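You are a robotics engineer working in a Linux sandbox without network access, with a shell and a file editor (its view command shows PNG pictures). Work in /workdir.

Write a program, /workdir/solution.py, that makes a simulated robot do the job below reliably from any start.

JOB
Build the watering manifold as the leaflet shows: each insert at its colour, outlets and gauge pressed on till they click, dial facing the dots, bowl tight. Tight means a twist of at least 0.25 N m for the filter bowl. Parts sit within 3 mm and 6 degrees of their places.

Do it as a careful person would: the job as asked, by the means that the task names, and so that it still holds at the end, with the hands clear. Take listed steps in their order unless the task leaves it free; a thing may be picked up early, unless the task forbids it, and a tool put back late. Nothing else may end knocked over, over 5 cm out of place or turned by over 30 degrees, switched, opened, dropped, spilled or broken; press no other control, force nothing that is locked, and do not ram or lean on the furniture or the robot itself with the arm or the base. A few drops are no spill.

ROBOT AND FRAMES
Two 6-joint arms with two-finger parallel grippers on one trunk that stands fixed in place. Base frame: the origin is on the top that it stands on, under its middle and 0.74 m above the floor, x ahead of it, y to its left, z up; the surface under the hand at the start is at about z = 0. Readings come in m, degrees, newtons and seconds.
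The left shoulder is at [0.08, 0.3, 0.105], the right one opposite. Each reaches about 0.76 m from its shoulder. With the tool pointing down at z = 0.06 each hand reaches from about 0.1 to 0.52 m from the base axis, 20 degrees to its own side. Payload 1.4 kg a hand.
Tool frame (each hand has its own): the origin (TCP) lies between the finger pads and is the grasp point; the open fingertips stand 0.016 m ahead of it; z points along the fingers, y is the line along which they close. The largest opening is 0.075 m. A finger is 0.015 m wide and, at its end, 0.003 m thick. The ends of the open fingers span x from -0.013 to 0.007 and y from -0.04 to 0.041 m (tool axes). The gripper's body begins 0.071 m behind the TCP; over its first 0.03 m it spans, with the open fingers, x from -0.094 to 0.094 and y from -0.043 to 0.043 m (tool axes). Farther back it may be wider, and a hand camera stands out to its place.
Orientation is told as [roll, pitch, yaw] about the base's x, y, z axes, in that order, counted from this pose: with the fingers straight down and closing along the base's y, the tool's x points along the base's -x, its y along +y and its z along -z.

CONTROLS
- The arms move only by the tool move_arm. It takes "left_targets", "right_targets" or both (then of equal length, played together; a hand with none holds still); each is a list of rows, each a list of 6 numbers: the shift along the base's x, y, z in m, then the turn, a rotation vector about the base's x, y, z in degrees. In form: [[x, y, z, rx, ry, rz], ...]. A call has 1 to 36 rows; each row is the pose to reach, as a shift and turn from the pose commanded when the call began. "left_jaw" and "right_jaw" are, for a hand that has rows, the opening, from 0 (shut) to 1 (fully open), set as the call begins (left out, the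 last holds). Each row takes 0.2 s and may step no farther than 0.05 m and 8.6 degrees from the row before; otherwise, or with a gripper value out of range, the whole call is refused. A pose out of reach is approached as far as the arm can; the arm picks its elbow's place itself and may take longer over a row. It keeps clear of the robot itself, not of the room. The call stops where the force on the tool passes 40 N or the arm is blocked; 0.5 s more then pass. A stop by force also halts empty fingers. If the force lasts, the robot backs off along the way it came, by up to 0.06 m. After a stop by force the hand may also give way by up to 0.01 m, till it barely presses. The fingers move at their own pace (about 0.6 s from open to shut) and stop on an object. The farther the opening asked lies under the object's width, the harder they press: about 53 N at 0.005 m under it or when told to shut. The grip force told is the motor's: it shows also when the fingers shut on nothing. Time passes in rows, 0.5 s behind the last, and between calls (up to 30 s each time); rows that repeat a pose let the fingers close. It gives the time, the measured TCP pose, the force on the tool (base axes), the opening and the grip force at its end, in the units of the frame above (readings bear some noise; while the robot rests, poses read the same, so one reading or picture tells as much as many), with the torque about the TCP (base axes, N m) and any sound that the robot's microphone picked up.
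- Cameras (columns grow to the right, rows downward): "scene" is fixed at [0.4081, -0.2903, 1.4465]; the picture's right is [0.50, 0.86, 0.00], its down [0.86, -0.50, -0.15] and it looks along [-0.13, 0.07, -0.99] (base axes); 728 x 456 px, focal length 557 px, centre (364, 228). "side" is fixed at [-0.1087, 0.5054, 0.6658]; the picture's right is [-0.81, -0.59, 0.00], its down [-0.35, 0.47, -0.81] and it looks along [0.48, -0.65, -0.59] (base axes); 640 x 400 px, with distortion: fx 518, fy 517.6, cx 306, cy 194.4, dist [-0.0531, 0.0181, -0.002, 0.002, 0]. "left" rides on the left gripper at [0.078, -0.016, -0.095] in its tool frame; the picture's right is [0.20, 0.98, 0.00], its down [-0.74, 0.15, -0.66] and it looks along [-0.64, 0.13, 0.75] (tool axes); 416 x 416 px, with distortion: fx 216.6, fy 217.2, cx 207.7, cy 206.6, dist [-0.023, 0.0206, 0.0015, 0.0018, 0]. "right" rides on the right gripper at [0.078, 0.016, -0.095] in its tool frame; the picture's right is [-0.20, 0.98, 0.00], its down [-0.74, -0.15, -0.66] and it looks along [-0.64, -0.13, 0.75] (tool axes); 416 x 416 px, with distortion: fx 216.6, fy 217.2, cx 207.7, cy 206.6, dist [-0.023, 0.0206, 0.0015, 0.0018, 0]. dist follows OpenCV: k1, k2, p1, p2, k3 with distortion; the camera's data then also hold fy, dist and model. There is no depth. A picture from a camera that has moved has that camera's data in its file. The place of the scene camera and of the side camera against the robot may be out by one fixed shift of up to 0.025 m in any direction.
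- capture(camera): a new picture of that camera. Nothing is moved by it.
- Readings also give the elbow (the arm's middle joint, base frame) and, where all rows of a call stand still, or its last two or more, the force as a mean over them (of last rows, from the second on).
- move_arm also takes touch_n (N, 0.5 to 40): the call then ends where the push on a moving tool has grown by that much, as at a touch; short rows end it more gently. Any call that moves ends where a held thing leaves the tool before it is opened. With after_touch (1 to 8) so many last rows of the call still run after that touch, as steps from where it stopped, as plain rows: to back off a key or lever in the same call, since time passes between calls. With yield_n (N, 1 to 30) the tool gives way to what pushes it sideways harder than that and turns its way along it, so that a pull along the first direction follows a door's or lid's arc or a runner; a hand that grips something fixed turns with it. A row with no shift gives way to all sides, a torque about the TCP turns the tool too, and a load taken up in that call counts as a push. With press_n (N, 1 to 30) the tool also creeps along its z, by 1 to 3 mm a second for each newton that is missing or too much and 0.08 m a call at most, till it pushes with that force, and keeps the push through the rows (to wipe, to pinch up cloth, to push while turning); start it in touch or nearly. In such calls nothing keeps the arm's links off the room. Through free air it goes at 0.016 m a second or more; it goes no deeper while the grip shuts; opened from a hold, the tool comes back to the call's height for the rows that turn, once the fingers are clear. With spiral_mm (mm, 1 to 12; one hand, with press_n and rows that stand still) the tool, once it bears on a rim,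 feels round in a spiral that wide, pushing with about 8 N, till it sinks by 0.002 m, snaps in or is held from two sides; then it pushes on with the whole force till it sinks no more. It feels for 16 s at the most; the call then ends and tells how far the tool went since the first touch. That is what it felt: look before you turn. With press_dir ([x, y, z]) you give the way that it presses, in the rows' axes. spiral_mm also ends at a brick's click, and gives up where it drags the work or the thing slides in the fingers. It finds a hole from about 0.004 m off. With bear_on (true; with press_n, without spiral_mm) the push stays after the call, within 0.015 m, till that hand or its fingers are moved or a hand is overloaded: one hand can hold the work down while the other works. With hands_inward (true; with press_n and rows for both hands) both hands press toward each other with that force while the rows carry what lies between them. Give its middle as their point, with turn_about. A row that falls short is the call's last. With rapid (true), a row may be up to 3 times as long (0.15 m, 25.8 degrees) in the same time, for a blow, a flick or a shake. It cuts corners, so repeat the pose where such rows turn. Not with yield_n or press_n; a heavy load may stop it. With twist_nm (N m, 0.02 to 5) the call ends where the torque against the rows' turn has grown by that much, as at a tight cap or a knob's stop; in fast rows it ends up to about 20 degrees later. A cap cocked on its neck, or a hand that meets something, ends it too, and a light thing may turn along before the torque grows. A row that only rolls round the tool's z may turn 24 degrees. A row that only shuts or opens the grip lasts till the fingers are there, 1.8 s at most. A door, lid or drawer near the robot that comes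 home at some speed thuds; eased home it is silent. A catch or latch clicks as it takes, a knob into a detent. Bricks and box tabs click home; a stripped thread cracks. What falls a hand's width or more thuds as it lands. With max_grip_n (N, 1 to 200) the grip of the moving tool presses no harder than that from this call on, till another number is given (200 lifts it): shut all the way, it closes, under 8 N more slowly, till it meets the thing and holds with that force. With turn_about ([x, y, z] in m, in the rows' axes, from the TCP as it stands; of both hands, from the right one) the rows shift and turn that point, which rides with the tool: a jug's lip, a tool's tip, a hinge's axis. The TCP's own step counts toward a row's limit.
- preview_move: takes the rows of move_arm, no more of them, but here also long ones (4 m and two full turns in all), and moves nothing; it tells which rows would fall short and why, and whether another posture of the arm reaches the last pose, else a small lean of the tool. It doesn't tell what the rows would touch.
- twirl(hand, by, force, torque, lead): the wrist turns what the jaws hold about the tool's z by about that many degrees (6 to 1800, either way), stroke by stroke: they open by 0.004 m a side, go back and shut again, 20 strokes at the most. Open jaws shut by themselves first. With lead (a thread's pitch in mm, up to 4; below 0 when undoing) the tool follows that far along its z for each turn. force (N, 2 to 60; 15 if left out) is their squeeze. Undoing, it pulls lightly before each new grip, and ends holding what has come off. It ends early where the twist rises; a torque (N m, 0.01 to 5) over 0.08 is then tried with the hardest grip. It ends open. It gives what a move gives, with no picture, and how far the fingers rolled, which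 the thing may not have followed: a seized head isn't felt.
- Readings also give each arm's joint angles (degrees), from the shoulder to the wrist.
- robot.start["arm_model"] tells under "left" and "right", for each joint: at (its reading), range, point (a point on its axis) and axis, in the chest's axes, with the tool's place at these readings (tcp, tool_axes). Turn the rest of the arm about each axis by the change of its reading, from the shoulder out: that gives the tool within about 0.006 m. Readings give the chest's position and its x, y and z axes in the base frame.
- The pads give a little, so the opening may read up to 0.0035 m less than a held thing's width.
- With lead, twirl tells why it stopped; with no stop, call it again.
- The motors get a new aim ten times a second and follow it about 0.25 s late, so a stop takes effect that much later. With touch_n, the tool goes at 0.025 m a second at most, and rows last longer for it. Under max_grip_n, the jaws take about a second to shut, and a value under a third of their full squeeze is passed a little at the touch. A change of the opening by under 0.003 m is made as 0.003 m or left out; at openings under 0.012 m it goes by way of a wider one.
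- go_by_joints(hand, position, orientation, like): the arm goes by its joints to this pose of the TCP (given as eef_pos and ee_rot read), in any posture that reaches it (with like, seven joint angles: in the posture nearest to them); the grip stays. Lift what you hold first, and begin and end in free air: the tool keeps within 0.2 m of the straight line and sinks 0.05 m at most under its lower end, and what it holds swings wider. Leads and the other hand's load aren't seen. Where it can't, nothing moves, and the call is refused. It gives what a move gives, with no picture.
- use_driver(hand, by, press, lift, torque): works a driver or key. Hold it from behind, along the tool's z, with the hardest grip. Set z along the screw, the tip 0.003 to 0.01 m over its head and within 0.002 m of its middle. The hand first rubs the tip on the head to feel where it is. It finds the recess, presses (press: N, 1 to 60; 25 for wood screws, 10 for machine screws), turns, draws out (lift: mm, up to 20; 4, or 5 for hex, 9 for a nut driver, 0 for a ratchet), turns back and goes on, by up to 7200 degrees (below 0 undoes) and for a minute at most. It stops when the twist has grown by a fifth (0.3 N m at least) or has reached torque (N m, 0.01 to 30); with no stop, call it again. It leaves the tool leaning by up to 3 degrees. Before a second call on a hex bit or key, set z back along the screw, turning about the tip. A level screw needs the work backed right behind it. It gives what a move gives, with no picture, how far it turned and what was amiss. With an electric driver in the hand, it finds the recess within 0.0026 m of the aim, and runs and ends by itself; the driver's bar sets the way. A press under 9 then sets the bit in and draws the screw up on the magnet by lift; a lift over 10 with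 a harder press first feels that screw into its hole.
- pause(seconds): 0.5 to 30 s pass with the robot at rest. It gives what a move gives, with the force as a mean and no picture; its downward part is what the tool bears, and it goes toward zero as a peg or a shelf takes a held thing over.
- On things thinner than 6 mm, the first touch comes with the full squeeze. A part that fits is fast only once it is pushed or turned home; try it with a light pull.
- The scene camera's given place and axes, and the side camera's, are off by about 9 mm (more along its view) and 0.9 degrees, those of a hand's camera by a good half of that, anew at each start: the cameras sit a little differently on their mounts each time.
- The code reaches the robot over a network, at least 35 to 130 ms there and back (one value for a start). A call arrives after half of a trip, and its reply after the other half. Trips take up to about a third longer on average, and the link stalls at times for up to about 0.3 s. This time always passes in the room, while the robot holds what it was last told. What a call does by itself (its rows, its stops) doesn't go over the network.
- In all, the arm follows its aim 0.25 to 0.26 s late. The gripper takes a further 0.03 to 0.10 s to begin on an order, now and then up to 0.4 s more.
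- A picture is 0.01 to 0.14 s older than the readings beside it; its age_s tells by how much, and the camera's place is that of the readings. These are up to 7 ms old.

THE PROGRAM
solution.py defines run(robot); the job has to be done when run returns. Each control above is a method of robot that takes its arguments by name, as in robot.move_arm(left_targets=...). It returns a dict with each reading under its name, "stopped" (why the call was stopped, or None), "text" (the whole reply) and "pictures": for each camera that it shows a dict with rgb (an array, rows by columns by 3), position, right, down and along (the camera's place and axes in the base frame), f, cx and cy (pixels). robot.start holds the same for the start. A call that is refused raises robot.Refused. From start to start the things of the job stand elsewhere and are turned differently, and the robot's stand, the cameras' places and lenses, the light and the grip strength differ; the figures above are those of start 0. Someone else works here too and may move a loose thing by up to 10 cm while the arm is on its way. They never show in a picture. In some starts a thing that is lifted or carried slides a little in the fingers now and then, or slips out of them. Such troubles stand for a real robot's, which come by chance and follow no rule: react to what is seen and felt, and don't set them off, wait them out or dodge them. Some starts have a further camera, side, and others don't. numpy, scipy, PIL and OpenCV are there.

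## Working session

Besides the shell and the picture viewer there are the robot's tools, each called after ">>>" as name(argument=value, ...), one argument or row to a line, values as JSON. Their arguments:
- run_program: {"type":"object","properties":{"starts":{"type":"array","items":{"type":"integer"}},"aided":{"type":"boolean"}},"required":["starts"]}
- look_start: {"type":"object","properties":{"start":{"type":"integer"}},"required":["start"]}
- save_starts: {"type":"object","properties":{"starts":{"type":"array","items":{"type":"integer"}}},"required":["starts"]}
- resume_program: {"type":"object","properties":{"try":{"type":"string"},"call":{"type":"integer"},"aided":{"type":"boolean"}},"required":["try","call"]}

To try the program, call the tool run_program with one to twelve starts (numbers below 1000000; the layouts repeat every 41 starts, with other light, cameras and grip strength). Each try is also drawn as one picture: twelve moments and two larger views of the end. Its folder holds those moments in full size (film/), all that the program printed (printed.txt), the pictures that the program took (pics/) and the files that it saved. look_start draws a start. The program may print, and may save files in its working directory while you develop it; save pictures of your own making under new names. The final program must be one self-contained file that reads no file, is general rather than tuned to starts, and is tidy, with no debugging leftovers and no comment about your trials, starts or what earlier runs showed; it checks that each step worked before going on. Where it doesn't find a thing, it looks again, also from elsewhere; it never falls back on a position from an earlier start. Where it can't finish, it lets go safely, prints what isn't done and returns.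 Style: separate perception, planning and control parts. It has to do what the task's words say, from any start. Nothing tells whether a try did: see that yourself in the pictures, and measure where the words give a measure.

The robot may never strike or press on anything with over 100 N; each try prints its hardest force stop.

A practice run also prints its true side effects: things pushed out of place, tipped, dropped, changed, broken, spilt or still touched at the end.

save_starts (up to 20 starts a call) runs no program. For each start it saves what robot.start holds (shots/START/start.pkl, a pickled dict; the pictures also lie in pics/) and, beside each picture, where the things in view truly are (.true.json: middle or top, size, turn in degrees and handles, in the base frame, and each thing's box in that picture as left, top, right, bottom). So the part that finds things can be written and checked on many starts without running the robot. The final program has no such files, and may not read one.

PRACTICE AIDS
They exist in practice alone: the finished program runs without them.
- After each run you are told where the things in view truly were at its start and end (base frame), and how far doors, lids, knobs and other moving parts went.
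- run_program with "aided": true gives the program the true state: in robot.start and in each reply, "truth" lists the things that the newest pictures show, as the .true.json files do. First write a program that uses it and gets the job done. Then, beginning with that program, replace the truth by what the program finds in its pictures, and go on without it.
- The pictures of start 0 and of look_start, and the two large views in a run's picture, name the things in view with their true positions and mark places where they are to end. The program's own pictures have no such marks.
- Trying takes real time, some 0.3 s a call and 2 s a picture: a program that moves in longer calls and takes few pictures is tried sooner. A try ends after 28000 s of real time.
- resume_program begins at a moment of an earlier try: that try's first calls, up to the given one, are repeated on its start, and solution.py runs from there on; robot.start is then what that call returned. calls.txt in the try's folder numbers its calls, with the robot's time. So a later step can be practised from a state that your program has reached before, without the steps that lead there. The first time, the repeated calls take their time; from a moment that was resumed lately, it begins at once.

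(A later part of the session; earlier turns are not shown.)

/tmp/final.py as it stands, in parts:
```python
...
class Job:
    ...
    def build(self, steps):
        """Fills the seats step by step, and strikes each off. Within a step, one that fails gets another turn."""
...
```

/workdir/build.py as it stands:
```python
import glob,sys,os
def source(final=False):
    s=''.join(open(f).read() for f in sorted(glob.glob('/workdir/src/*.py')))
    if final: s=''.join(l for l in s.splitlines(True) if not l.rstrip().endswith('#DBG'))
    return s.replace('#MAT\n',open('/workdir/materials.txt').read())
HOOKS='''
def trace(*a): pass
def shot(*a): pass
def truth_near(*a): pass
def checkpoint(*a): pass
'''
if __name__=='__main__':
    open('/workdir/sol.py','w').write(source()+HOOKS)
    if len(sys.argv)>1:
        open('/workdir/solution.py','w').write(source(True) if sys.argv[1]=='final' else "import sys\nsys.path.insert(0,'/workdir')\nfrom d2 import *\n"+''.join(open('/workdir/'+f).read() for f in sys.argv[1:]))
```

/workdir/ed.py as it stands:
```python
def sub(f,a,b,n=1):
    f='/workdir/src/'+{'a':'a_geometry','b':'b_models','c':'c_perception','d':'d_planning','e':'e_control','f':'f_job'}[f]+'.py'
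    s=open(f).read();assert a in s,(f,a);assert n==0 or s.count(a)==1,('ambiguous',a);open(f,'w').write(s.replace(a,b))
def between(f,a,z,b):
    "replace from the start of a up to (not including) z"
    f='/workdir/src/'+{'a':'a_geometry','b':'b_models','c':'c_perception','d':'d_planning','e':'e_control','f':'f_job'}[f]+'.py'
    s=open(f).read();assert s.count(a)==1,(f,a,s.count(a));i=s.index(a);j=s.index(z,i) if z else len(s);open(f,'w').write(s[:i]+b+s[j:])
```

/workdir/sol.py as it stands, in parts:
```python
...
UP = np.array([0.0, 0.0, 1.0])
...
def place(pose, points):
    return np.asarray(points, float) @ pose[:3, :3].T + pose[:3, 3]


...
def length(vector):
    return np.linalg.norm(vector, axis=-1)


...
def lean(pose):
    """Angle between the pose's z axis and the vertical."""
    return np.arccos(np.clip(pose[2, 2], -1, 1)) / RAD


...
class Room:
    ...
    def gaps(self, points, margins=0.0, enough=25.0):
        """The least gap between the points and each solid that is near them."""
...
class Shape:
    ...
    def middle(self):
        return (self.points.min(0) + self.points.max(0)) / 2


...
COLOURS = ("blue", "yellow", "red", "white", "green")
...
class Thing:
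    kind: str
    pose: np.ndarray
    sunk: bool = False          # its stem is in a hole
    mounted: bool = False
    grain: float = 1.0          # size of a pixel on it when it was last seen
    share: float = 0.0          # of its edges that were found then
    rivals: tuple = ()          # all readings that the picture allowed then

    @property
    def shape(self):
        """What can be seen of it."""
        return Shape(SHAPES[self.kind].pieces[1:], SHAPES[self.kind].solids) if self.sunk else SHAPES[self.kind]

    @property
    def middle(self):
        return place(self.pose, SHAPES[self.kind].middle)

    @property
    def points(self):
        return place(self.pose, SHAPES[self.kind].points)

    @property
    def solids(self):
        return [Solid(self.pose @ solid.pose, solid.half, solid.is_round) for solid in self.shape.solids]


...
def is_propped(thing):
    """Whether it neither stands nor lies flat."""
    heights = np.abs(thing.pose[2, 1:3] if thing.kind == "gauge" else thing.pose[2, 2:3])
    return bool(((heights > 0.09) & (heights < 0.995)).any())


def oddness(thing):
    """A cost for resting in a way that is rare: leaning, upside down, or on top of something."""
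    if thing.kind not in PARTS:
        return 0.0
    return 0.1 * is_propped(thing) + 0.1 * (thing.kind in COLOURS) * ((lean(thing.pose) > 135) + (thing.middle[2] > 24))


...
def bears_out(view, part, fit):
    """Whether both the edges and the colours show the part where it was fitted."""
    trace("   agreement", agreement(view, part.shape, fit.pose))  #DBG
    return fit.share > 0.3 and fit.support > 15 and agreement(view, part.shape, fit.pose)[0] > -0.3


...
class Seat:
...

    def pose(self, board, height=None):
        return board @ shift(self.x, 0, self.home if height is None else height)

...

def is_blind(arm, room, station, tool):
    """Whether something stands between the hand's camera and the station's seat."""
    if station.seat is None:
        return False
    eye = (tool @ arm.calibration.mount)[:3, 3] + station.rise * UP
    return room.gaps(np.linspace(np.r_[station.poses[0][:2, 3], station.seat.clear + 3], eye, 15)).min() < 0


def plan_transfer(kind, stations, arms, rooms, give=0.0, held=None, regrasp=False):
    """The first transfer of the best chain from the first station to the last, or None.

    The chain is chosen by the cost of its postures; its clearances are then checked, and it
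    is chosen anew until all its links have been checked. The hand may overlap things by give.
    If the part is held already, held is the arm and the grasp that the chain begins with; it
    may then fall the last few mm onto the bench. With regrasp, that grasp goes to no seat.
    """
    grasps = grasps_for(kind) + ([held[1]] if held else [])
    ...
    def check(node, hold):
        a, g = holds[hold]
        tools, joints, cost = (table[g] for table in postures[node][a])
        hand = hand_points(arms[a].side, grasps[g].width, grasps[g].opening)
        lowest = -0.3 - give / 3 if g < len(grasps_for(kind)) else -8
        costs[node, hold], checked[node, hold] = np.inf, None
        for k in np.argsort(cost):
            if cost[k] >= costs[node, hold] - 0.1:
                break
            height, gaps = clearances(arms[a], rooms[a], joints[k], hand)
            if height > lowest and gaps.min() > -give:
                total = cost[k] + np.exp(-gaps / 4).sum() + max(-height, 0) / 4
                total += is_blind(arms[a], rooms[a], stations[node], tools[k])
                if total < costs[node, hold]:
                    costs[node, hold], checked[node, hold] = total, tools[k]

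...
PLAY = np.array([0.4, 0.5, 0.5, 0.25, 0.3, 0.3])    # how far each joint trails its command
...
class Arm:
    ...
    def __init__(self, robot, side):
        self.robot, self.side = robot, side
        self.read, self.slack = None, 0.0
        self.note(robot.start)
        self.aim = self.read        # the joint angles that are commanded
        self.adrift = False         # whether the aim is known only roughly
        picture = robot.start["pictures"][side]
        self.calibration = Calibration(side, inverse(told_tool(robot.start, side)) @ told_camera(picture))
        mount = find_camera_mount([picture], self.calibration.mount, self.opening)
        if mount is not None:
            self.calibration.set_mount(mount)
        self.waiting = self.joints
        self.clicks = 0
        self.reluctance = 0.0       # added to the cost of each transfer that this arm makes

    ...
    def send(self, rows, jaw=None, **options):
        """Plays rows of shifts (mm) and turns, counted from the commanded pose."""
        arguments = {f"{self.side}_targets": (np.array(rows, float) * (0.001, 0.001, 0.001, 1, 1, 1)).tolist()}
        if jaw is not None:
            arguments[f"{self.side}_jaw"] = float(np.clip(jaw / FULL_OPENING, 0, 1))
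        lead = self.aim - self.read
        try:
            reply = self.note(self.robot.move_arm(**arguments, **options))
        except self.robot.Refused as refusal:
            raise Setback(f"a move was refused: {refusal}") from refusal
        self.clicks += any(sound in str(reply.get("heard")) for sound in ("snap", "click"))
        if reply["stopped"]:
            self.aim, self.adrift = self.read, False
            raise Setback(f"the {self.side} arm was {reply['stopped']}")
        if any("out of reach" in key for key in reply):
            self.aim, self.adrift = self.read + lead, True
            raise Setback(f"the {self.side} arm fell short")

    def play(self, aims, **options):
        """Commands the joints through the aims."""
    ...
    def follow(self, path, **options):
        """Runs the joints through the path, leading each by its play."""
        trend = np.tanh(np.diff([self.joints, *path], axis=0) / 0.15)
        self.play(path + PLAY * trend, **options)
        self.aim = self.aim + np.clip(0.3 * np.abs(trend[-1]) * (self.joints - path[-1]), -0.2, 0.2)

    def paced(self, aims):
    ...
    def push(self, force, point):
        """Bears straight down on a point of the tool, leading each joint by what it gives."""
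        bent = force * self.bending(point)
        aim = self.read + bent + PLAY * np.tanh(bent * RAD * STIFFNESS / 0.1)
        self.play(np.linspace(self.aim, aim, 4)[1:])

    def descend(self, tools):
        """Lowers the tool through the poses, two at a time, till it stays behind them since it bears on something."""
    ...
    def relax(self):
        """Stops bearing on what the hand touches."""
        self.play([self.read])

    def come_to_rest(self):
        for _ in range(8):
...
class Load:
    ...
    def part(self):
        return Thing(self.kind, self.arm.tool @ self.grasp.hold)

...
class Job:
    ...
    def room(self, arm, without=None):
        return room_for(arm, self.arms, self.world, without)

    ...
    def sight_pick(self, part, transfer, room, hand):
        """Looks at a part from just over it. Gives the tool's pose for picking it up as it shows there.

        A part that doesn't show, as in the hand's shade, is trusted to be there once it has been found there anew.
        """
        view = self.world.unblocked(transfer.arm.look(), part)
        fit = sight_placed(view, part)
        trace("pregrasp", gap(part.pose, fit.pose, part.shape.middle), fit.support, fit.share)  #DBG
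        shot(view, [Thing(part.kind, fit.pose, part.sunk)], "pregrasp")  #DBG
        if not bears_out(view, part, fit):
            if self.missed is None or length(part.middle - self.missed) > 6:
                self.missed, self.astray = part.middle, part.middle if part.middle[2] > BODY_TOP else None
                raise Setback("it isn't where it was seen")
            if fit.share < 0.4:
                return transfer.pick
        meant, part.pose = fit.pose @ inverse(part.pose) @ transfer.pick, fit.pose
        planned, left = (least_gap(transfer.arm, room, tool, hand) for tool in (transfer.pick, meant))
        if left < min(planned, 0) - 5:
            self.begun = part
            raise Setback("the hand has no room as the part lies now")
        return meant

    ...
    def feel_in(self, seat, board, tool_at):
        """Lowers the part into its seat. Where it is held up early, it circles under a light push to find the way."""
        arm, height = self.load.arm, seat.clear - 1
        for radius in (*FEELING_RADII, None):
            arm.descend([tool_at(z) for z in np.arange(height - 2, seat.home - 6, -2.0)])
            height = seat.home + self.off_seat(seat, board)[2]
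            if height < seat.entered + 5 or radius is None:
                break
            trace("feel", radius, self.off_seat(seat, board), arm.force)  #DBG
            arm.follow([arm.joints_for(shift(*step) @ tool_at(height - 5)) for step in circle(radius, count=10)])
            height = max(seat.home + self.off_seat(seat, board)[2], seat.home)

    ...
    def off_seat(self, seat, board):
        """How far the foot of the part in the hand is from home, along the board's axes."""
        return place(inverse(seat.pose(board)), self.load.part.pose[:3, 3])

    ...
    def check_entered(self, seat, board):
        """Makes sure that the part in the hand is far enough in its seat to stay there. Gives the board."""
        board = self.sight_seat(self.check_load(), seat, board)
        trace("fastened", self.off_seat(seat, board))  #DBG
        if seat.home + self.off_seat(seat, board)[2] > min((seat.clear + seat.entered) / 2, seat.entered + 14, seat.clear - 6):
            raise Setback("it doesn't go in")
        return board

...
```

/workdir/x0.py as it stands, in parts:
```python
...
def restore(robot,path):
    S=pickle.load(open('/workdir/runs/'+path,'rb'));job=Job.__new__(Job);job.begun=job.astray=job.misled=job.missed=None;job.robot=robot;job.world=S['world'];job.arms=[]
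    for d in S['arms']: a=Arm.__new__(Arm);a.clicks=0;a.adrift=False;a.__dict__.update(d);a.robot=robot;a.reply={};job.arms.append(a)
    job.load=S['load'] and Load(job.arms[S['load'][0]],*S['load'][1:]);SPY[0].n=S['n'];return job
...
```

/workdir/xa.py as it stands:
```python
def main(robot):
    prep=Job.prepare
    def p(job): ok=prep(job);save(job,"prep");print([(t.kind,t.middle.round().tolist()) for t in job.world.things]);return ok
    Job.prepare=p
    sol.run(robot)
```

```bash
cd /workdir && cat > /tmp/e.py <<'E'
from ed import *
sub('e','''        self.adrift = False         # whether the aim is known only roughly
''','''        self.adrift = False         # whether the aim is known only roughly
        self.trim = np.zeros(6)     # how much more than their play the joints have lately needed to be led by
''')
sub('e','''        self.play(path + PLAY * trend, **options)
        self.aim = self.aim + np.clip(0.3 * np.abs(trend[-1]) * (self.joints - path[-1]), -0.2, 0.2)
''','''        self.play(path + PLAY * trend + self.trim, **options)
        self.trim = np.clip(self.trim + np.clip(0.3 * np.abs(trend[-1]) * (path[-1] - self.joints), -0.2, 0.2), -1, 1)
''')
sub('e','''        self.play([self.read])
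''','''        self.play([self.read])
        self.trim = np.zeros(6)
''')
sub('e','''            self.aim, self.adrift = self.read, False

    def look''','''            self.aim, self.adrift = self.read, False
        self.trim = np.zeros(6)

    def look''')
sub('e','''        self.play(np.linspace(self.aim, aim, 4)[1:])
''','''        self.play(np.linspace(self.aim, aim, 4)[1:])
        self.trim = np.zeros(6)
''')
sub('f','if height < seat.entered + 5 or radius is None:','if height < max(seat.entered + 5, min((seat.clear + seat.entered) / 2, seat.entered + 14)) or radius is None:')
between('d','def is_blind(','def plan_transfer','''def blindness(arm, room, station, tool):
    """A cost for something that stands between the hand's camera and the station's seat, or its part."""
    eye = (tool @ arm.calibration.mount)[:3, 3] + station.rise * UP
    if station.seat is None:
        return 2.5 * (room.gaps(np.linspace(place(tool, (0, 0, 4)), eye, 15)).min() < 0)
    return 1.0 * (room.gaps(np.linspace(np.r_[station.poses[0][:2, 3], station.seat.clear + 3], eye, 15)).min() < 0)


''')
sub('d','total += is_blind(','total += blindness(')
sub('f','''        if not bears_out(view, part, fit):
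            if self.missed is None or length(part.middle - self.missed) > 6:''','''        if not bears_out(view, part, fit):
            if self.missed is None or length(part.middle - self.missed) > 12:''')
sub('f','''        if seat.home + self.off_seat(seat, board)[2] > min((seat.clear + seat.entered) / 2, seat.entered + 14, seat.clear - 6):
            raise''','''        miss = self.off_seat(seat, board)
        if length(miss[:2]) > 7 or seat.home + miss[2] > min(seat.caught, seat.clear - 6):
            raise''')
sub('f','max(seat.entered + 5, min((seat.clear + seat.entered) / 2, seat.entered + 14))','max(seat.caught, seat.entered + 5)')
sub('d','''    def pose(self, board, height=None):''','''    @property
    def caught(self):
        """The height under which a part has found its way in."""
        return min((self.clear + self.entered) / 2, self.entered + 14)

    def pose(self, board, height=None):''')
sub('c','''    return 0.1 * is_propped(thing) + 0.1 * (thing.kind in COLOURS) * ((lean(thing.pose) > 135) + (thing.middle[2] > 24))''',
'''    is_insert = thing.kind in COLOURS
    return 0.1 * is_propped(thing) + is_insert * (0.2 * (lean(thing.pose) > 135) + 0.1 * (thing.middle[2] > 24))''')
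E
./py /tmp/e.py && python3 build.py && sed -i 's/a.clicks=0;a.adrift=False/a.clicks=0;a.trim=np.zeros(6);a.adrift=False/' x0.py && grep -n "trim" src/*.py
```

```text
src/e_control.py:37:        self.trim = np.zeros(6)     # how much more than their play the joints have lately needed to be led by
src/e_control.py:108:        self.play(path + PLAY * trend + self.trim, **options)
src/e_control.py:109:        self.trim = np.clip(self.trim + np.clip(0.3 * np.abs(trend[-1]) * (path[-1] - self.joints), -0.2, 0.2), -1, 1)
src/e_control.py:157:        self.trim = np.zeros(6)
src/e_control.py:169:        self.trim = np.zeros(6)
src/e_control.py:183:        self.trim = np.zeros(6)
```

```bash
cd /workdir && python3 -c "
import build
open('/tmp/final.py','w').write(build.source(True))" && python3 lint.py /tmp/final.py; awk 'length>122 {print FILENAME":"NR": "length}' /tmp/final.py | wc -l; awk 'length>125 {print NR": "$0}' /tmp/final.py; wc /tmp/final.py; python3 build.py x0.py xa.py
```

```text
unused local z in finger_points
unused local thick in finger_points
unused local looks in visible_pieces
unused local pixels in match
unused local .0 in genexpr
unused local .0 in genexpr
unused local .0 in genexpr
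unused local .0 in genexpr
unused local .0 in genexpr
unused local name in genexpr
unused local .0 in genexpr
unused local now in misfit
unused local ball in hide_arm
unused local ring in hide_robot
unused local board in find_large
unused local ahead in find_large
unused local .0 in genexpr
unused local .0 in genexpr
unused local view in best_reading
unused local known in best_reading
unused local close in best_reading
unused local area in find_things
unused local .0 in genexpr
unused local .0 in genexpr
unused local .0 in genexpr
unused local .0 in genexpr
unused local kind in loose
unused local without in solids
unused local thing in forget
unused local .0 in genexpr
unused local .0 in genexpr
unused local same in merge
unused local .0 in genexpr
unused local spacing in lattice
unused local narrowest in hand_points
unused local outer in hand_points
unused local x in hand_points
unused local aside in hand_points
unused local board in fixed_solids
unused local .0 in genexpr
unused local .0 in genexpr
unused local radial in viewpoints
unused local weights in calibration_views
unused local large in search_points
unused local pose in spins
unused local room in free_spots
unused local board in seat_stations
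unused local depth in seat_stations
unused local tall in by_the_ends
unused local pad in by_the_ends
unused local regrasp in plan_transfer
unused local station in plan_transfer
unused local .0 in genexpr
unused local arm in room_for
unused local lowered in plan_put_down
unused local x in plan_put_down
unused local y in plan_put_down
unused local least in roomier
unused local .0 in genexpr
unused local .0 in genexpr
unused local ring in plan_tamp
unused local .0 in genexpr
unused local yaw in genexpr
unused local pitch in genexpr
unused local point in effects
unused local tool in effects
unused local .0 in genexpr
unused local .0 in genexpr
unused local .0 in genexpr
unused local .0 in genexpr
unused local tool_at in feel_in
unused globals ['TILTS', 'run', 'insert_shape']
stored never read set()
long lines []
7
1807:     stands = [Station(spins(seat.kind, seat.pose(board, depth) @ turn(2, yaw)), seat.clear - depth + 8, 2.0 * (yaw > 0), seat)
2033:     return first_free(arm, room, hand, ([nudged(tool, np.r_[0, 0, 0, step * UP], pivot) for step in way] for way in steps), 0)
  2878  17000 137073 /tmp/final.py
```

>>> run_program(
  starts=[21,103,114,125,136,147,158,169,180,191,202,213],
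  aided=true,
)

```text
start 21: the program ran to its end; ended at 1392 s after 965 calls; force stops 0; side effects: none; picture: runs/033_start21/film.png
truly, at the start (base frame, m): blue flow insert middle [0.514, -0.389, 0.014], turned -145.0 degrees; yellow flow insert middle [0.404, -0.277, 0.008], turned -172.0 degrees; red flow insert middle [0.44, -0.424, 0.02], turned -90.0 degrees; white flow insert middle [0.44, -0.34, 0.02], turned -90.0 degrees; green flow insert middle [0.44, -0.298, 0.02], turned -90.0 degrees; filter screen middle [0.512, -0.275, 0.035], turned -126.0 degrees; seal ring middle [0.256, 0.057, 0.011], turned -81.0 degrees; barbed outlet middle [0.161, -0.503, 0.015], turned -153.0 degrees; barbed outlet middle [0.369, -0.531, 0.027], turned -90.0 degrees; barbed outlet middle [0.284, -0.442, 0.015], turned -148.0 degrees; barbed outlet middle [0.609, -0.524, 0.015], turned -133.0 degrees; barbed outlet middle [0.472, -0.552, 0.015], turned -145.0 degrees; filter bowl middle [0.426, 0.131, 0.025], turned 174.0 degrees; pressure gauge middle [0.393, -0.032, 0.034], turned -133.0 degrees; tool case middle [0.47, 0.32, 0.058], turned 179.0 degrees; ring rest middle [0.256, 0.057, 0.006], turned -81.0 degrees
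truly, at the end (base frame, m): blue flow insert middle [0.342, -0.175, 0.058], turned -114.0 degrees; yellow flow insert middle [0.342, -0.225, 0.058], turned -20.0 degrees; red flow insert middle [0.342, -0.275, 0.058], turned -66.0 degrees; white flow insert middle [0.342, -0.325, 0.058], turned -105.0 degrees; green flow insert middle [0.342, -0.375, 0.058], turned -60.0 degrees; filter screen middle [0.342, -0.055, 0.077], turned -88.0 degrees; seal ring middle [0.341, -0.055, 0.045], turned -91.0 degrees; barbed outlet middle [0.342, -0.225, 0.069], turned -106.0 degrees; barbed outlet middle [0.342, -0.175, 0.069], turned -17.0 degrees; barbed outlet middle [0.342, -0.325, 0.069], turned -92.0 degrees; barbed outlet middle [0.342, -0.375, 0.069], turned -132.0 degrees; barbed outlet middle [0.342, -0.275, 0.069], turned -132.0 degrees; filter bowl middle [0.342, -0.055, 0.087], turned -66.0 degrees; pressure gauge middle [0.342, -0.12, 0.079], turned -90.0 degrees; tool case middle [0.47, 0.32, 0.058], turned 179.0 degrees; insert strip middle [0.441, -0.34, 0.009], turned -91.0 degrees

start 103: the program ran to its end; ended at 1519 s after 1038 calls; force stops 0; side effects: none; picture: runs/033_start103/film.png
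truly, at the start (base frame, m): blue flow insert middle [0.514, -0.389, 0.014], turned -145.0 degrees; yellow flow insert middle [0.404, -0.277, 0.008], turned -172.0 degrees; red flow insert middle [0.44, -0.424, 0.02], turned -90.0 degrees; white flow insert middle [0.44, -0.34, 0.02], turned -90.0 degrees; green flow insert middle [0.44, -0.298, 0.02], turned -90.0 degrees; filter screen middle [0.512, -0.275, 0.035], turned -126.0 degrees; seal ring middle [0.256, 0.057, 0.011], turned -81.0 degrees; barbed outlet middle [0.161, -0.503, 0.015], turned -153.0 degrees; barbed outlet middle [0.369, -0.531, 0.027], turned -90.0 degrees; barbed outlet middle [0.284, -0.442, 0.015], turned -148.0 degrees; barbed outlet middle [0.609, -0.524, 0.015], turned -133.0 degrees; barbed outlet middle [0.472, -0.552, 0.015], turned -145.0 degrees; filter bowl middle [0.426, 0.131, 0.025], turned 174.0 degrees; pressure gauge middle [0.393, -0.032, 0.034], turned -133.0 degrees; tool case middle [0.47, 0.32, 0.058], turned 179.0 degrees; ring rest middle [0.256, 0.057, 0.006], turned -81.0 degrees
truly, at the end (base frame, m): blue flow insert middle [0.342, -0.175, 0.058], turned -122.0 degrees; yellow flow insert middle [0.342, -0.225, 0.058], turned -18.0 degrees; red flow insert middle [0.342, -0.275, 0.058], turned -68.0 degrees; white flow insert middle [0.342, -0.325, 0.058], turned -100.0 degrees; green flow insert middle [0.342, -0.375, 0.058], turned -67.0 degrees; filter screen middle [0.342, -0.055, 0.077], turned -76.0 degrees; seal ring middle [0.342, -0.056, 0.045], turned -92.0 degrees; barbed outlet middle [0.342, -0.225, 0.069], turned -100.0 degrees; barbed outlet middle [0.342, -0.175, 0.069], turned -14.0 degrees; barbed outlet middle [0.342, -0.325, 0.069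], turned -80.0 degrees; barbed outlet middle [0.342, -0.375, 0.069], turned -106.0 degrees; barbed outlet middle [0.342, -0.275, 0.069], turned -129.0 degrees; filter bowl middle [0.342, -0.055, 0.087], turned -58.0 degrees; pressure gauge middle [0.342, -0.12, 0.079], turned -91.0 degrees; tool case middle [0.47, 0.32, 0.058], turned 179.0 degrees; insert strip middle [0.442, -0.34, 0.009], turned -91.0 degrees

start 114: the program ran to its end; ended at 2457 s after 1572 calls; force stops 0; side effects: none; picture: runs/033_start114/film.png
truly, at the start (base frame, m): blue flow insert middle [0.575, -0.318, 0.014], turned -103.0 degrees; yellow flow insert middle [0.535, -0.141, 0.014], turned -172.0 degrees; red flow insert middle [0.504, -0.384, 0.014], turned 61.0 degrees; white flow insert middle [0.401, -0.242, 0.014], turned 55.0 degrees; green flow insert middle [0.554, -0.198, 0.014], turned 64.0 degrees; filter screen middle [0.531, 0.136, 0.035], turned 32.0 degrees; seal ring middle [0.235, 0.073, 0.011], turned -109.0 degrees; barbed outlet middle [0.288, -0.455, 0.015], turned -111.0 degrees; barbed outlet middle [0.361, -0.529, 0.015], turned 103.0 degrees; barbed outlet middle [0.367, -0.459, 0.015], turned -3.0 degrees; barbed outlet middle [0.568, -0.497, 0.015], turned 5.0 degrees; barbed outlet middle [0.443, -0.543, 0.015], turned 122.0 degrees; filter bowl middle [0.508, 0.049, 0.025], turned 140.0 degrees; pressure gauge middle [0.51, -0.055, 0.01], turned 40.0 degrees; tool case middle [0.47, 0.32, 0.058], turned 179.0 degrees; ring rest middle [0.235, 0.073, 0.006], turned -109.0 degrees
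truly, at the end (base frame, m): blue flow insert middle [0.342, -0.175, 0.058], turned -73.0 degrees; yellow flow insert middle [0.342, -0.225, 0.058], turned -177.0 degrees; red flow insert middle [0.342, -0.275, 0.058], turned 77.0 degrees; white flow insert middle [0.342, -0.325, 0.058], turned 58.0 degrees; green flow insert middle [0.342, -0.375, 0.058], turned 46.0 degrees; filter screen middle [0.342, -0.055, 0.077], turned 39.0 degrees; seal ring middle [0.343, -0.054, 0.045], turned -138.0 degrees; barbed outlet middle [0.342, -0.325, 0.069], turned -81.0 degrees; barbed outlet middle [0.342, -0.275, 0.069], turned -133.0 degrees; barbed outlet middle [0.342, -0.225, 0.069], turned -90.0 degrees; barbed outlet middle [0.342, -0.175, 0.069], turned 150.0 degrees; barbed outlet middle [0.342, -0.375, 0.069], turned -130.0 degrees; filter bowl middle [0.342, -0.055, 0.087], turned -44.0 degrees; pressure gauge middle [0.008, -0.498, 0.01], turned 18.0 degrees; tool case middle [0.47, 0.32, 0.058], turned 179.0 degrees; ring rest middle [0.235, 0.073, 0.006], turned -109.0 degrees

start 125: the program ran to its end; ended at 1228 s after 837 calls; force stops 0; side effects: none; picture: runs/033_start125/film.png
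truly, at the start (base frame, m): blue flow insert middle [0.532, -0.516, 0.014], turned 53.0 degrees; yellow flow insert middle [0.503, -0.275, 0.014], turned 163.0 degrees; red flow insert middle [0.431, -0.588, 0.014], turned 25.0 degrees; white flow insert middle [0.393, -0.546, 0.014], turned 28.0 degrees; green flow insert middle [0.508, -0.435, 0.014], turned -160.0 degrees; filter screen middle [0.2, -0.161, 0.035], turned 29.0 degrees; seal ring middle [0.462, -0.001, 0.011], turned -99.0 degrees; barbed outlet middle [0.248, -0.516, 0.027], turned -75.0 degrees; barbed outlet middle [0.241, -0.62, 0.015], turned -56.0 degrees; barbed outlet middle [0.347, -0.539, 0.016], turned -84.0 degrees; barbed outlet middle [0.407, -0.648, 0.015], turned 45.0 degrees; barbed outlet middle [0.54, -0.576, 0.015], turned -98.0 degrees; filter bowl middle [0.435, -0.091, 0.025], turned 150.0 degrees; pressure gauge middle [0.406, -0.264, 0.01], turned 21.0 degrees; tool case middle [0.47, 0.22, 0.058], turned 179.0 degrees; insert strip middle [0.44, -0.44, 0.009], turned -90.0 degrees
truly, at the end (base frame, m): blue flow insert middle [0.342, -0.275, 0.058], turned 80.0 degrees; yellow flow insert middle [0.342, -0.325, 0.058], turned 155.0 degrees; red flow insert middle [0.342, -0.375, 0.058], turned 54.0 degrees; white flow insert middle [0.342, -0.425, 0.058], turned 34.0 degrees; green flow insert middle [0.342, -0.475, 0.058], turned -166.0 degrees; filter screen middle [0.342, -0.155, 0.077], turned 46.0 degrees; seal ring middle [0.342, -0.154, 0.045], turned 148.0 degrees; barbed outlet middle [0.342, -0.275, 0.069], turned -24.0 degrees; barbed outlet middle [0.342, -0.375, 0.069], turned -150.0 degrees; barbed outlet middle [0.342, -0.475, 0.069], turned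 -126.0 degrees; barbed outlet middle [0.342, -0.325, 0.069], turned -135.0 degrees; barbed outlet middle [0.342, -0.425, 0.069], turned -134.0 degrees; filter bowl middle [0.342, -0.155, 0.087], turned -72.0 degrees; pressure gauge middle [0.406, -0.264, 0.01], turned 21.0 degrees; tool case middle [0.47, 0.22, 0.058], turned 179.0 degrees; insert strip middle [0.44, -0.44, 0.009], turned -90.0 degrees

start 136: the program ran to its end; ended at 1442 s after 990 calls; force stops 0; side effects: none; picture: runs/033_start136/film.png
truly, at the start (base frame, m): blue flow insert middle [0.402, -0.372, 0.008], turned -170.0 degrees; yellow flow insert middle [0.398, -0.139, 0.008], turned -175.0 degrees; red flow insert middle [0.44, -0.424, 0.02], turned -90.0 degrees; white flow insert middle [0.503, -0.258, 0.014], turned 0.0 degrees; green flow insert middle [0.44, -0.298, 0.02], turned -90.0 degrees; filter screen middle [0.526, -0.298, 0.035], turned 23.0 degrees; seal ring middle [0.243, 0.075, 0.011], turned -106.0 degrees; barbed outlet middle [0.16, -0.382, 0.015], turned -139.0 degrees; barbed outlet middle [0.245, -0.507, 0.015], turned -45.0 degrees; barbed outlet middle [0.326, -0.453, 0.015], turned -153.0 degrees; barbed outlet middle [0.533, -0.571, 0.015], turned -76.0 degrees; barbed outlet middle [0.373, -0.53, 0.015], turned -36.0 degrees; filter bowl middle [0.5, 0.029, 0.025], turned 129.0 degrees; pressure gauge middle [0.397, -0.186, 0.019], turned -148.0 degrees; tool case middle [0.47, 0.32, 0.058], turned 179.0 degrees; coiled garden hose middle [0.46, -0.72, 0.032], turned -90.0 degrees
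truly, at the end (base frame, m): blue flow insert middle [0.342, -0.175, 0.058], turned 53.0 degrees; yellow flow insert middle [0.342, -0.225, 0.058], turned 75.0 degrees; red flow insert middle [0.342, -0.275, 0.058], turned -79.0 degrees; white flow insert middle [0.342, -0.325, 0.058], turned -96.0 degrees; green flow insert middle [0.342, -0.375, 0.058], turned -152.0 degrees; filter screen middle [0.342, -0.055, 0.077], turned 60.0 degrees; seal ring middle [0.342, -0.056, 0.045], turned -135.0 degrees; barbed outlet middle [0.342, -0.375, 0.069], turned -126.0 degrees; barbed outlet middle [0.342, -0.275, 0.069], turned -129.0 degrees; barbed outlet middle [0.342, -0.325, 0.069], turned -102.0 degrees; barbed outlet middle [0.342, -0.175, 0.069], turned 150.0 degrees; barbed outlet middle [0.342, -0.225, 0.069], turned -75.0 degrees; filter bowl middle [0.342, -0.055, 0.087], turned -36.0 degrees; pressure gauge middle [0.342, -0.12, 0.079], turned -89.0 degrees; tool case middle [0.47, 0.32, 0.058], turned 179.0 degrees; ring rest middle [0.243, 0.075, 0.006], turned -106.0 degrees

start 147: the program ran to its end; ended at 1359 s after 946 calls; force stops 0; side effects: none; picture: runs/033_start147/film.png
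truly, at the start (base frame, m): blue flow insert middle [0.402, -0.415, 0.009], turned 167.0 degrees; yellow flow insert middle [0.394, -0.263, 0.014], turned 169.0 degrees; red flow insert middle [0.462, -0.539, 0.014], turned -2.0 degrees; white flow insert middle [0.547, -0.22, 0.014], turned 90.0 degrees; green flow insert middle [0.494, -0.285, 0.014], turned 109.0 degrees; filter screen middle [0.518, -0.157, 0.035], turned 107.0 degrees; seal ring middle [0.211, 0.005, 0.011], turned -65.0 degrees; barbed outlet middle [0.202, -0.39, 0.015], turned -2.0 degrees; barbed outlet middle [0.142, -0.441, 0.015], turned 93.0 degrees; barbed outlet middle [0.306, -0.441, 0.027], turned -93.0 degrees; barbed outlet middle [0.377, -0.486, 0.015], turned -122.0 degrees; barbed outlet middle [0.529, -0.525, 0.015], turned 27.0 degrees; filter bowl middle [0.437, 0.163, 0.025], turned -130.0 degrees; pressure gauge middle [0.401, -0.085, 0.034], turned -140.0 degrees; tool case middle [0.47, 0.32, 0.058], turned 179.0 degrees; coiled garden hose middle [0.46, -0.72, 0.032], turned -90.0 degrees
truly, at the end (base frame, m): blue flow insert middle [0.342, -0.175, 0.058], turned -159.0 degrees; yellow flow insert middle [0.342, -0.225, 0.058], turned -179.0 degrees; red flow insert middle [0.342, -0.275, 0.058], turned 160.0 degrees; white flow insert middle [0.342, -0.325, 0.058], turned 80.0 degrees; green flow insert middle [0.342, -0.375, 0.058], turned 93.0 degrees; filter screen middle [0.342, -0.055, 0.077], turned 130.0 degrees; seal ring middle [0.343, -0.056, 0.045], turned -48.0 degrees; barbed outlet middle [0.342, -0.375, 0.069], turned -118.0 degrees; barbed outlet middle [0.342, -0.225, 0.069], turned -105.0 degrees; barbed outlet middle [0.342, -0.175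, 0.069], turned -20.0 degrees; barbed outlet middle [0.342, -0.325, 0.069], turned -100.0 degrees; barbed outlet middle [0.342, -0.275, 0.069], turned -90.0 degrees; filter bowl middle [0.342, -0.055, 0.087], turned 147.0 degrees; pressure gauge middle [0.342, -0.12, 0.079], turned -91.0 degrees; tool case middle [0.47, 0.32, 0.058], turned 179.0 degrees; insert strip middle [0.44, -0.34, 0.009], turned -90.0 degrees

start 158: the program ran to its end; ended at 1341 s after 920 calls; force stops 0; side effects: none; picture: runs/033_start158/film.png
truly, at the start (base frame, m): blue flow insert middle [0.491, -0.431, 0.014], turned 113.0 degrees; yellow flow insert middle [0.395, -0.287, 0.014], turned -7.0 degrees; red flow insert middle [0.44, -0.424, 0.02], turned -90.0 degrees; white flow insert middle [0.501, -0.371, 0.014], turned -76.0 degrees; green flow insert middle [0.528, -0.299, 0.014], turned -94.0 degrees; filter screen middle [0.529, -0.122, 0.035], turned 174.0 degrees; seal ring middle [0.315, 0.053, 0.011], turned -111.0 degrees; barbed outlet middle [0.305, -0.461, 0.015], turned -87.0 degrees; barbed outlet middle [0.3, -0.606, 0.015], turned -119.0 degrees; barbed outlet middle [0.358, -0.513, 0.027], turned -85.0 degrees; barbed outlet middle [0.434, -0.496, 0.015], turned -180.0 degrees; barbed outlet middle [0.564, -0.403, 0.015], turned -133.0 degrees; filter bowl middle [0.484, 0.124, 0.025], turned -87.0 degrees; pressure gauge middle [0.435, 0.015, 0.01], turned 20.0 degrees; tool case middle [0.47, 0.32, 0.058], turned 179.0 degrees; ring rest middle [0.315, 0.053, 0.006], turned -111.0 degrees
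truly, at the end (base frame, m): blue flow insert middle [0.342, -0.175, 0.058], turned 141.0 degrees; yellow flow insert middle [0.342, -0.225, 0.058], turned 2.0 degrees; red flow insert middle [0.342, -0.275, 0.058], turned -63.0 degrees; white flow insert middle [0.342, -0.325, 0.058], turned -63.0 degrees; green flow insert middle [0.342, -0.375, 0.058], turned -70.0 degrees; filter screen middle [0.342, -0.055, 0.077], turned -167.0 degrees; seal ring middle [0.342, -0.055, 0.045], turned -159.0 degrees; barbed outlet middle [0.342, -0.325, 0.069], turned -100.0 degrees; barbed outlet middle [0.342, -0.225, 0.069], turned -119.0 degrees; barbed outlet middle [0.342, -0.175, 0.069], turned -2.0 degrees; barbed outlet middle [0.342, -0.275, 0.069], turned -130.0 degrees; barbed outlet middle [0.342, -0.375, 0.069], turned -121.0 degrees; filter bowl middle [0.342, -0.055, 0.087], turned -57.0 degrees; pressure gauge middle [0.342, -0.12, 0.079], turned -90.0 degrees; tool case middle [0.47, 0.32, 0.058], turned 179.0 degrees; insert strip middle [0.44, -0.34, 0.009], turned -90.0 degrees

start 169: the program ran to its end; ended at 1190 s after 861 calls; force stops 0; side effects: none; picture: runs/033_start169/film.png
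truly, at the start (base frame, m): blue flow insert middle [0.526, -0.383, 0.014], turned 115.0 degrees; yellow flow insert middle [0.453, -0.2, 0.014], turned 158.0 degrees; red flow insert middle [0.527, -0.473, 0.014], turned -47.0 degrees; white flow insert middle [0.398, -0.337, 0.014], turned 134.0 degrees; green flow insert middle [0.507, -0.329, 0.014], turned -78.0 degrees; filter screen middle [0.235, -0.18, 0.035], turned -35.0 degrees; seal ring middle [0.306, 0.087, 0.011], turned -89.0 degrees; barbed outlet middle [0.208, -0.5, 0.015], turned -61.0 degrees; barbed outlet middle [0.252, -0.613, 0.015], turned 172.0 degrees; barbed outlet middle [0.339, -0.441, 0.027], turned -60.0 degrees; barbed outlet middle [0.309, -0.508, 0.027], turned -67.0 degrees; barbed outlet middle [0.412, -0.482, 0.027], turned -90.0 degrees; filter bowl middle [0.49, 0.116, 0.025], turned 10.0 degrees; pressure gauge middle [0.4, -0.104, 0.034], turned 79.0 degrees; tool case middle [0.47, 0.32, 0.058], turned 179.0 degrees; ring rest middle [0.306, 0.087, 0.006], turned -89.0 degrees
truly, at the end (base frame, m): blue flow insert middle [0.342, -0.175, 0.058], turned 161.0 degrees; yellow flow insert middle [0.342, -0.225, 0.058], turned 166.0 degrees; red flow insert middle [0.342, -0.275, 0.058], turned -142.0 degrees; white flow insert middle [0.342, -0.325, 0.058], turned 139.0 degrees; green flow insert middle [0.342, -0.375, 0.058], turned -8.0 degrees; filter screen middle [0.342, -0.055, 0.077], turned 1.0 degrees; seal ring middle [0.341, -0.054, 0.045], turned -160.0 degrees; barbed outlet middle [0.342, -0.325, 0.069], turned -102.0 degrees; barbed outlet middle [0.342, -0.375, 0.069], turned -131.0 degrees; barbed outlet middle [0.342, -0.225, 0.069], turned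 -103.0 degrees; barbed outlet middle [0.342, -0.175, 0.069], turned 5.0 degrees; barbed outlet middle [0.342, -0.275, 0.069], turned -109.0 degrees; filter bowl middle [0.342, -0.055, 0.087], turned -102.0 degrees; pressure gauge middle [0.342, -0.12, 0.079], turned -89.0 degrees; tool case middle [0.47, 0.32, 0.058], turned 179.0 degrees; insert strip middle [0.44, -0.34, 0.009], turned -90.0 degrees

start 180: the program ran to its end; ended at 1362 s after 950 calls; force stops 0; side effects: none; picture: runs/033_start180/film.png
truly, at the start (base frame, m): blue flow insert middle [0.409, -0.468, 0.008], turned 177.0 degrees; yellow flow insert middle [0.4, -0.373, 0.014], turned -129.0 degrees; red flow insert middle [0.445, -0.517, 0.02], turned -95.0 degrees; white flow insert middle [0.569, -0.327, 0.014], turned -42.0 degrees; green flow insert middle [0.456, -0.392, 0.02], turned -95.0 degrees; filter screen middle [0.396, -0.066, 0.035], turned 143.0 degrees; seal ring middle [0.371, 0.029, 0.011], turned -74.0 degrees; barbed outlet middle [0.286, -0.57, 0.027], turned -78.0 degrees; barbed outlet middle [0.314, -0.73, 0.015], turned 172.0 degrees; barbed outlet middle [0.263, -0.514, 0.027], turned -108.0 degrees; barbed outlet middle [0.405, -0.661, 0.015], turned -37.0 degrees; barbed outlet middle [0.613, -0.532, 0.015], turned 150.0 degrees; filter bowl middle [0.526, -0.121, 0.025], turned 75.0 degrees; pressure gauge middle [0.533, -0.251, 0.01], turned -45.0 degrees; tool case middle [0.47, 0.22, 0.058], turned 179.0 degrees; insert strip middle [0.453, -0.433, 0.009], turned -95.0 degrees
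truly, at the end (base frame, m): blue flow insert middle [0.342, -0.275, 0.058], turned -178.0 degrees; yellow flow insert middle [0.342, -0.325, 0.058], turned -123.0 degrees; red flow insert middle [0.342, -0.375, 0.058], turned -85.0 degrees; white flow insert middle [0.342, -0.425, 0.058], turned -56.0 degrees; green flow insert middle [0.342, -0.475, 0.058], turned -109.0 degrees; filter screen middle [0.342, -0.155, 0.077], turned 141.0 degrees; seal ring middle [0.343, -0.155, 0.045], turned -163.0 degrees; barbed outlet middle [0.342, -0.275, 0.069], turned -29.0 degrees; barbed outlet middle [0.342, -0.425, 0.069], turned -160.0 degrees; barbed outlet middle [0.342, -0.325, 0.069], turned -137.0 degrees; barbed outlet middle [0.342, -0.375, 0.069], turned -150.0 degrees; barbed outlet middle [0.342, -0.475, 0.069], turned -125.0 degrees; filter bowl middle [0.342, -0.155, 0.087], turned 177.0 degrees; pressure gauge middle [0.342, -0.22, 0.079], turned -91.0 degrees; tool case middle [0.47, 0.22, 0.058], turned 179.0 degrees; insert strip middle [0.452, -0.433, 0.009], turned -95.0 degrees

start 191: the program ran to its end; ended at 1398 s after 1003 calls; force stops 0; side effects: none; picture: runs/033_start191/film.png
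truly, at the start (base frame, m): blue flow insert middle [0.543, -0.482, 0.014], turned 20.0 degrees; yellow flow insert middle [0.397, -0.356, 0.014], turned 168.0 degrees; red flow insert middle [0.414, -0.636, 0.014], turned -4.0 degrees; white flow insert middle [0.399, -0.429, 0.014], turned 132.0 degrees; green flow insert middle [0.5, -0.342, 0.014], turned 133.0 degrees; filter screen middle [0.514, -0.235, 0.035], turned -49.0 degrees; seal ring middle [0.388, 0.005, 0.011], turned -103.0 degrees; barbed outlet middle [0.233, -0.568, 0.027], turned -125.0 degrees; barbed outlet middle [0.239, -0.688, 0.015], turned 134.0 degrees; barbed outlet middle [0.212, -0.496, 0.015], turned -52.0 degrees; barbed outlet middle [0.359, -0.665, 0.015], turned -39.0 degrees; barbed outlet middle [0.343, -0.551, 0.015], turned 178.0 degrees; filter bowl middle [0.414, -0.124, 0.025], turned 83.0 degrees; pressure gauge middle [0.411, -0.273, 0.01], turned 26.0 degrees; insert strip middle [0.44, -0.44, 0.009], turned -90.0 degrees; tool case middle [0.47, 0.22, 0.058], turned 179.0 degrees
truly, at the end (base frame, m): blue flow insert middle [0.342, -0.275, 0.058], turned 48.0 degrees; red flow insert middle [0.342, -0.375, 0.058], turned 34.0 degrees; white flow insert middle [0.342, -0.425, 0.058], turned 95.0 degrees; filter screen middle [0.342, -0.155, 0.077], turned -32.0 degrees; seal ring middle [0.342, -0.156, 0.045], turned -155.0 degrees; barbed outlet middle [0.342, -0.275, 0.069], turned -65.0 degrees; barbed outlet middle [0.342, -0.425, 0.069], turned -159.0 degrees; barbed outlet middle [0.342, -0.375, 0.069], turned -159.0 degrees; barbed outlet middle [0.342, -0.475, 0.069], turned -46.0 degrees; barbed outlet middle [0.342, -0.325, 0.069], turned -111.0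 degrees; filter bowl middle [0.342, -0.155, 0.087], turned 162.0 degrees; pressure gauge middle [0.342, -0.22, 0.079], turned -90.0 degrees; tool case middle [0.47, 0.22, 0.058], turned 179.0 degrees; insert strip middle [0.44, -0.44, 0.009], turned -90.0 degrees

start 202: the program ran to its end; ended at 1458 s after 1004 calls; force stops 0; side effects: none; picture: runs/033_start202/film.png
truly, at the start (base frame, m): blue flow insert middle [0.374, -0.395, 0.02], turned -89.0 degrees; yellow flow insert middle [0.423, -0.268, 0.014], turned -178.0 degrees; red flow insert middle [0.375, -0.437, 0.02], turned -89.0 degrees; white flow insert middle [0.441, -0.46, 0.014], turned -93.0 degrees; green flow insert middle [0.435, -0.421, 0.014], turned -127.0 degrees; filter screen middle [0.176, -0.28, 0.035], turned -138.0 degrees; seal ring middle [0.286, 0.079, 0.011], turned -69.0 degrees; barbed outlet middle [0.152, -0.508, 0.015], turned 134.0 degrees; barbed outlet middle [0.242, -0.528, 0.015], turned 64.0 degrees; barbed outlet middle [0.325, -0.524, 0.015], turned 132.0 degrees; barbed outlet middle [0.481, -0.638, 0.015], turned 160.0 degrees; barbed outlet middle [0.411, -0.549, 0.015], turned -68.0 degrees; filter bowl middle [0.46, 0.097, 0.025], turned -66.0 degrees; pressure gauge middle [0.418, -0.07, 0.01], turned -15.0 degrees; tool case middle [0.42, 0.27, 0.058], turned 179.0 degrees; insert strip middle [0.373, -0.353, 0.009], turned -89.0 degrees
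truly, at the end (base frame, m): blue flow insert middle [0.292, -0.225, 0.058], turned -127.0 degrees; yellow flow insert middle [0.292, -0.275, 0.058], turned 172.0 degrees; red flow insert middle [0.292, -0.325, 0.058], turned -66.0 degrees; white flow insert middle [0.292, -0.375, 0.058], turned -84.0 degrees; green flow insert middle [0.292, -0.425, 0.058], turned -136.0 degrees; filter screen middle [0.292, -0.105, 0.077], turned 40.0 degrees; seal ring middle [0.292, -0.105, 0.045], turned -54.0 degrees; barbed outlet middle [0.292, -0.325, 0.069], turned -121.0 degrees; barbed outlet middle [0.292, -0.275, 0.069], turned -120.0 degrees; barbed outlet middle [0.292, -0.375, 0.069], turned -161.0 degrees; barbed outlet middle [0.292, -0.425, 0.069], turned -125.0 degrees; barbed outlet middle [0.292, -0.225, 0.069], turned 152.0 degrees; filter bowl middle [0.292, -0.105, 0.087], turned -74.0 degrees; pressure gauge middle [0.292, -0.17, 0.079], turned -91.0 degrees; tool case middle [0.42, 0.27, 0.058], turned 179.0 degrees; insert strip middle [0.372, -0.354, 0.009], turned -89.0 degrees

start 213: the program ran to its end; ended at 1242 s after 852 calls; force stops 0; side effects: none; picture: runs/033_start213/film.png
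truly, at the start (base frame, m): blue flow insert middle [0.506, -0.457, 0.014], turned 30.0 degrees; yellow flow insert middle [0.531, -0.251, 0.014], turned 38.0 degrees; red flow insert middle [0.486, -0.554, 0.014], turned -111.0 degrees; white flow insert middle [0.437, -0.437, 0.02], turned -89.0 degrees; green flow insert middle [0.532, -0.295, 0.014], turned -48.0 degrees; filter screen middle [0.501, -0.366, 0.035], turned 119.0 degrees; seal ring middle [0.426, 0.025, 0.011], turned -91.0 degrees; barbed outlet middle [0.291, -0.555, 0.015], turned -145.0 degrees; barbed outlet middle [0.199, -0.63, 0.015], turned 6.0 degrees; barbed outlet middle [0.281, -0.634, 0.027], turned -107.0 degrees; barbed outlet middle [0.383, -0.651, 0.015], turned 146.0 degrees; barbed outlet middle [0.452, -0.61, 0.027], turned -76.0 degrees; filter bowl middle [0.425, -0.062, 0.025], turned -178.0 degrees; pressure gauge middle [0.393, -0.267, 0.034], turned 43.0 degrees; tool case middle [0.47, 0.22, 0.058], turned 179.0 degrees; ring rest middle [0.426, 0.025, 0.006], turned -91.0 degrees
truly, at the end (base frame, m): blue flow insert middle [0.342, -0.275, 0.058], turned 54.0 degrees; yellow flow insert middle [0.342, -0.325, 0.058], turned -65.0 degrees; red flow insert middle [0.343, -0.375, 0.059], turned -93.0 degrees; white flow insert middle [0.342, -0.425, 0.058], turned -104.0 degrees; green flow insert middle [0.342, -0.475, 0.058], turned -176.0 degrees; filter screen middle [0.342, -0.155, 0.077], turned 154.0 degrees; seal ring middle [0.342, -0.155, 0.045], turned -167.0 degrees; barbed outlet middle [0.342, -0.425, 0.069], turned -135.0 degrees; barbed outlet middle [0.342, -0.375, 0.069], turned -150.0 degrees; barbed outlet middle [0.342, -0.275, 0.069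], turned -56.0 degrees; barbed outlet middle [0.342, -0.475, 0.069], turned -145.0 degrees; barbed outlet middle [0.342, -0.325, 0.069], turned -93.0 degrees; filter bowl middle [0.342, -0.155, 0.087], turned 135.0 degrees; pressure gauge middle [0.342, -0.22, 0.079], turned -89.0 degrees; tool case middle [0.47, 0.22, 0.058], turned 179.0 degrees; insert strip middle [0.437, -0.437, 0.009], turned -89.0 degrees
```

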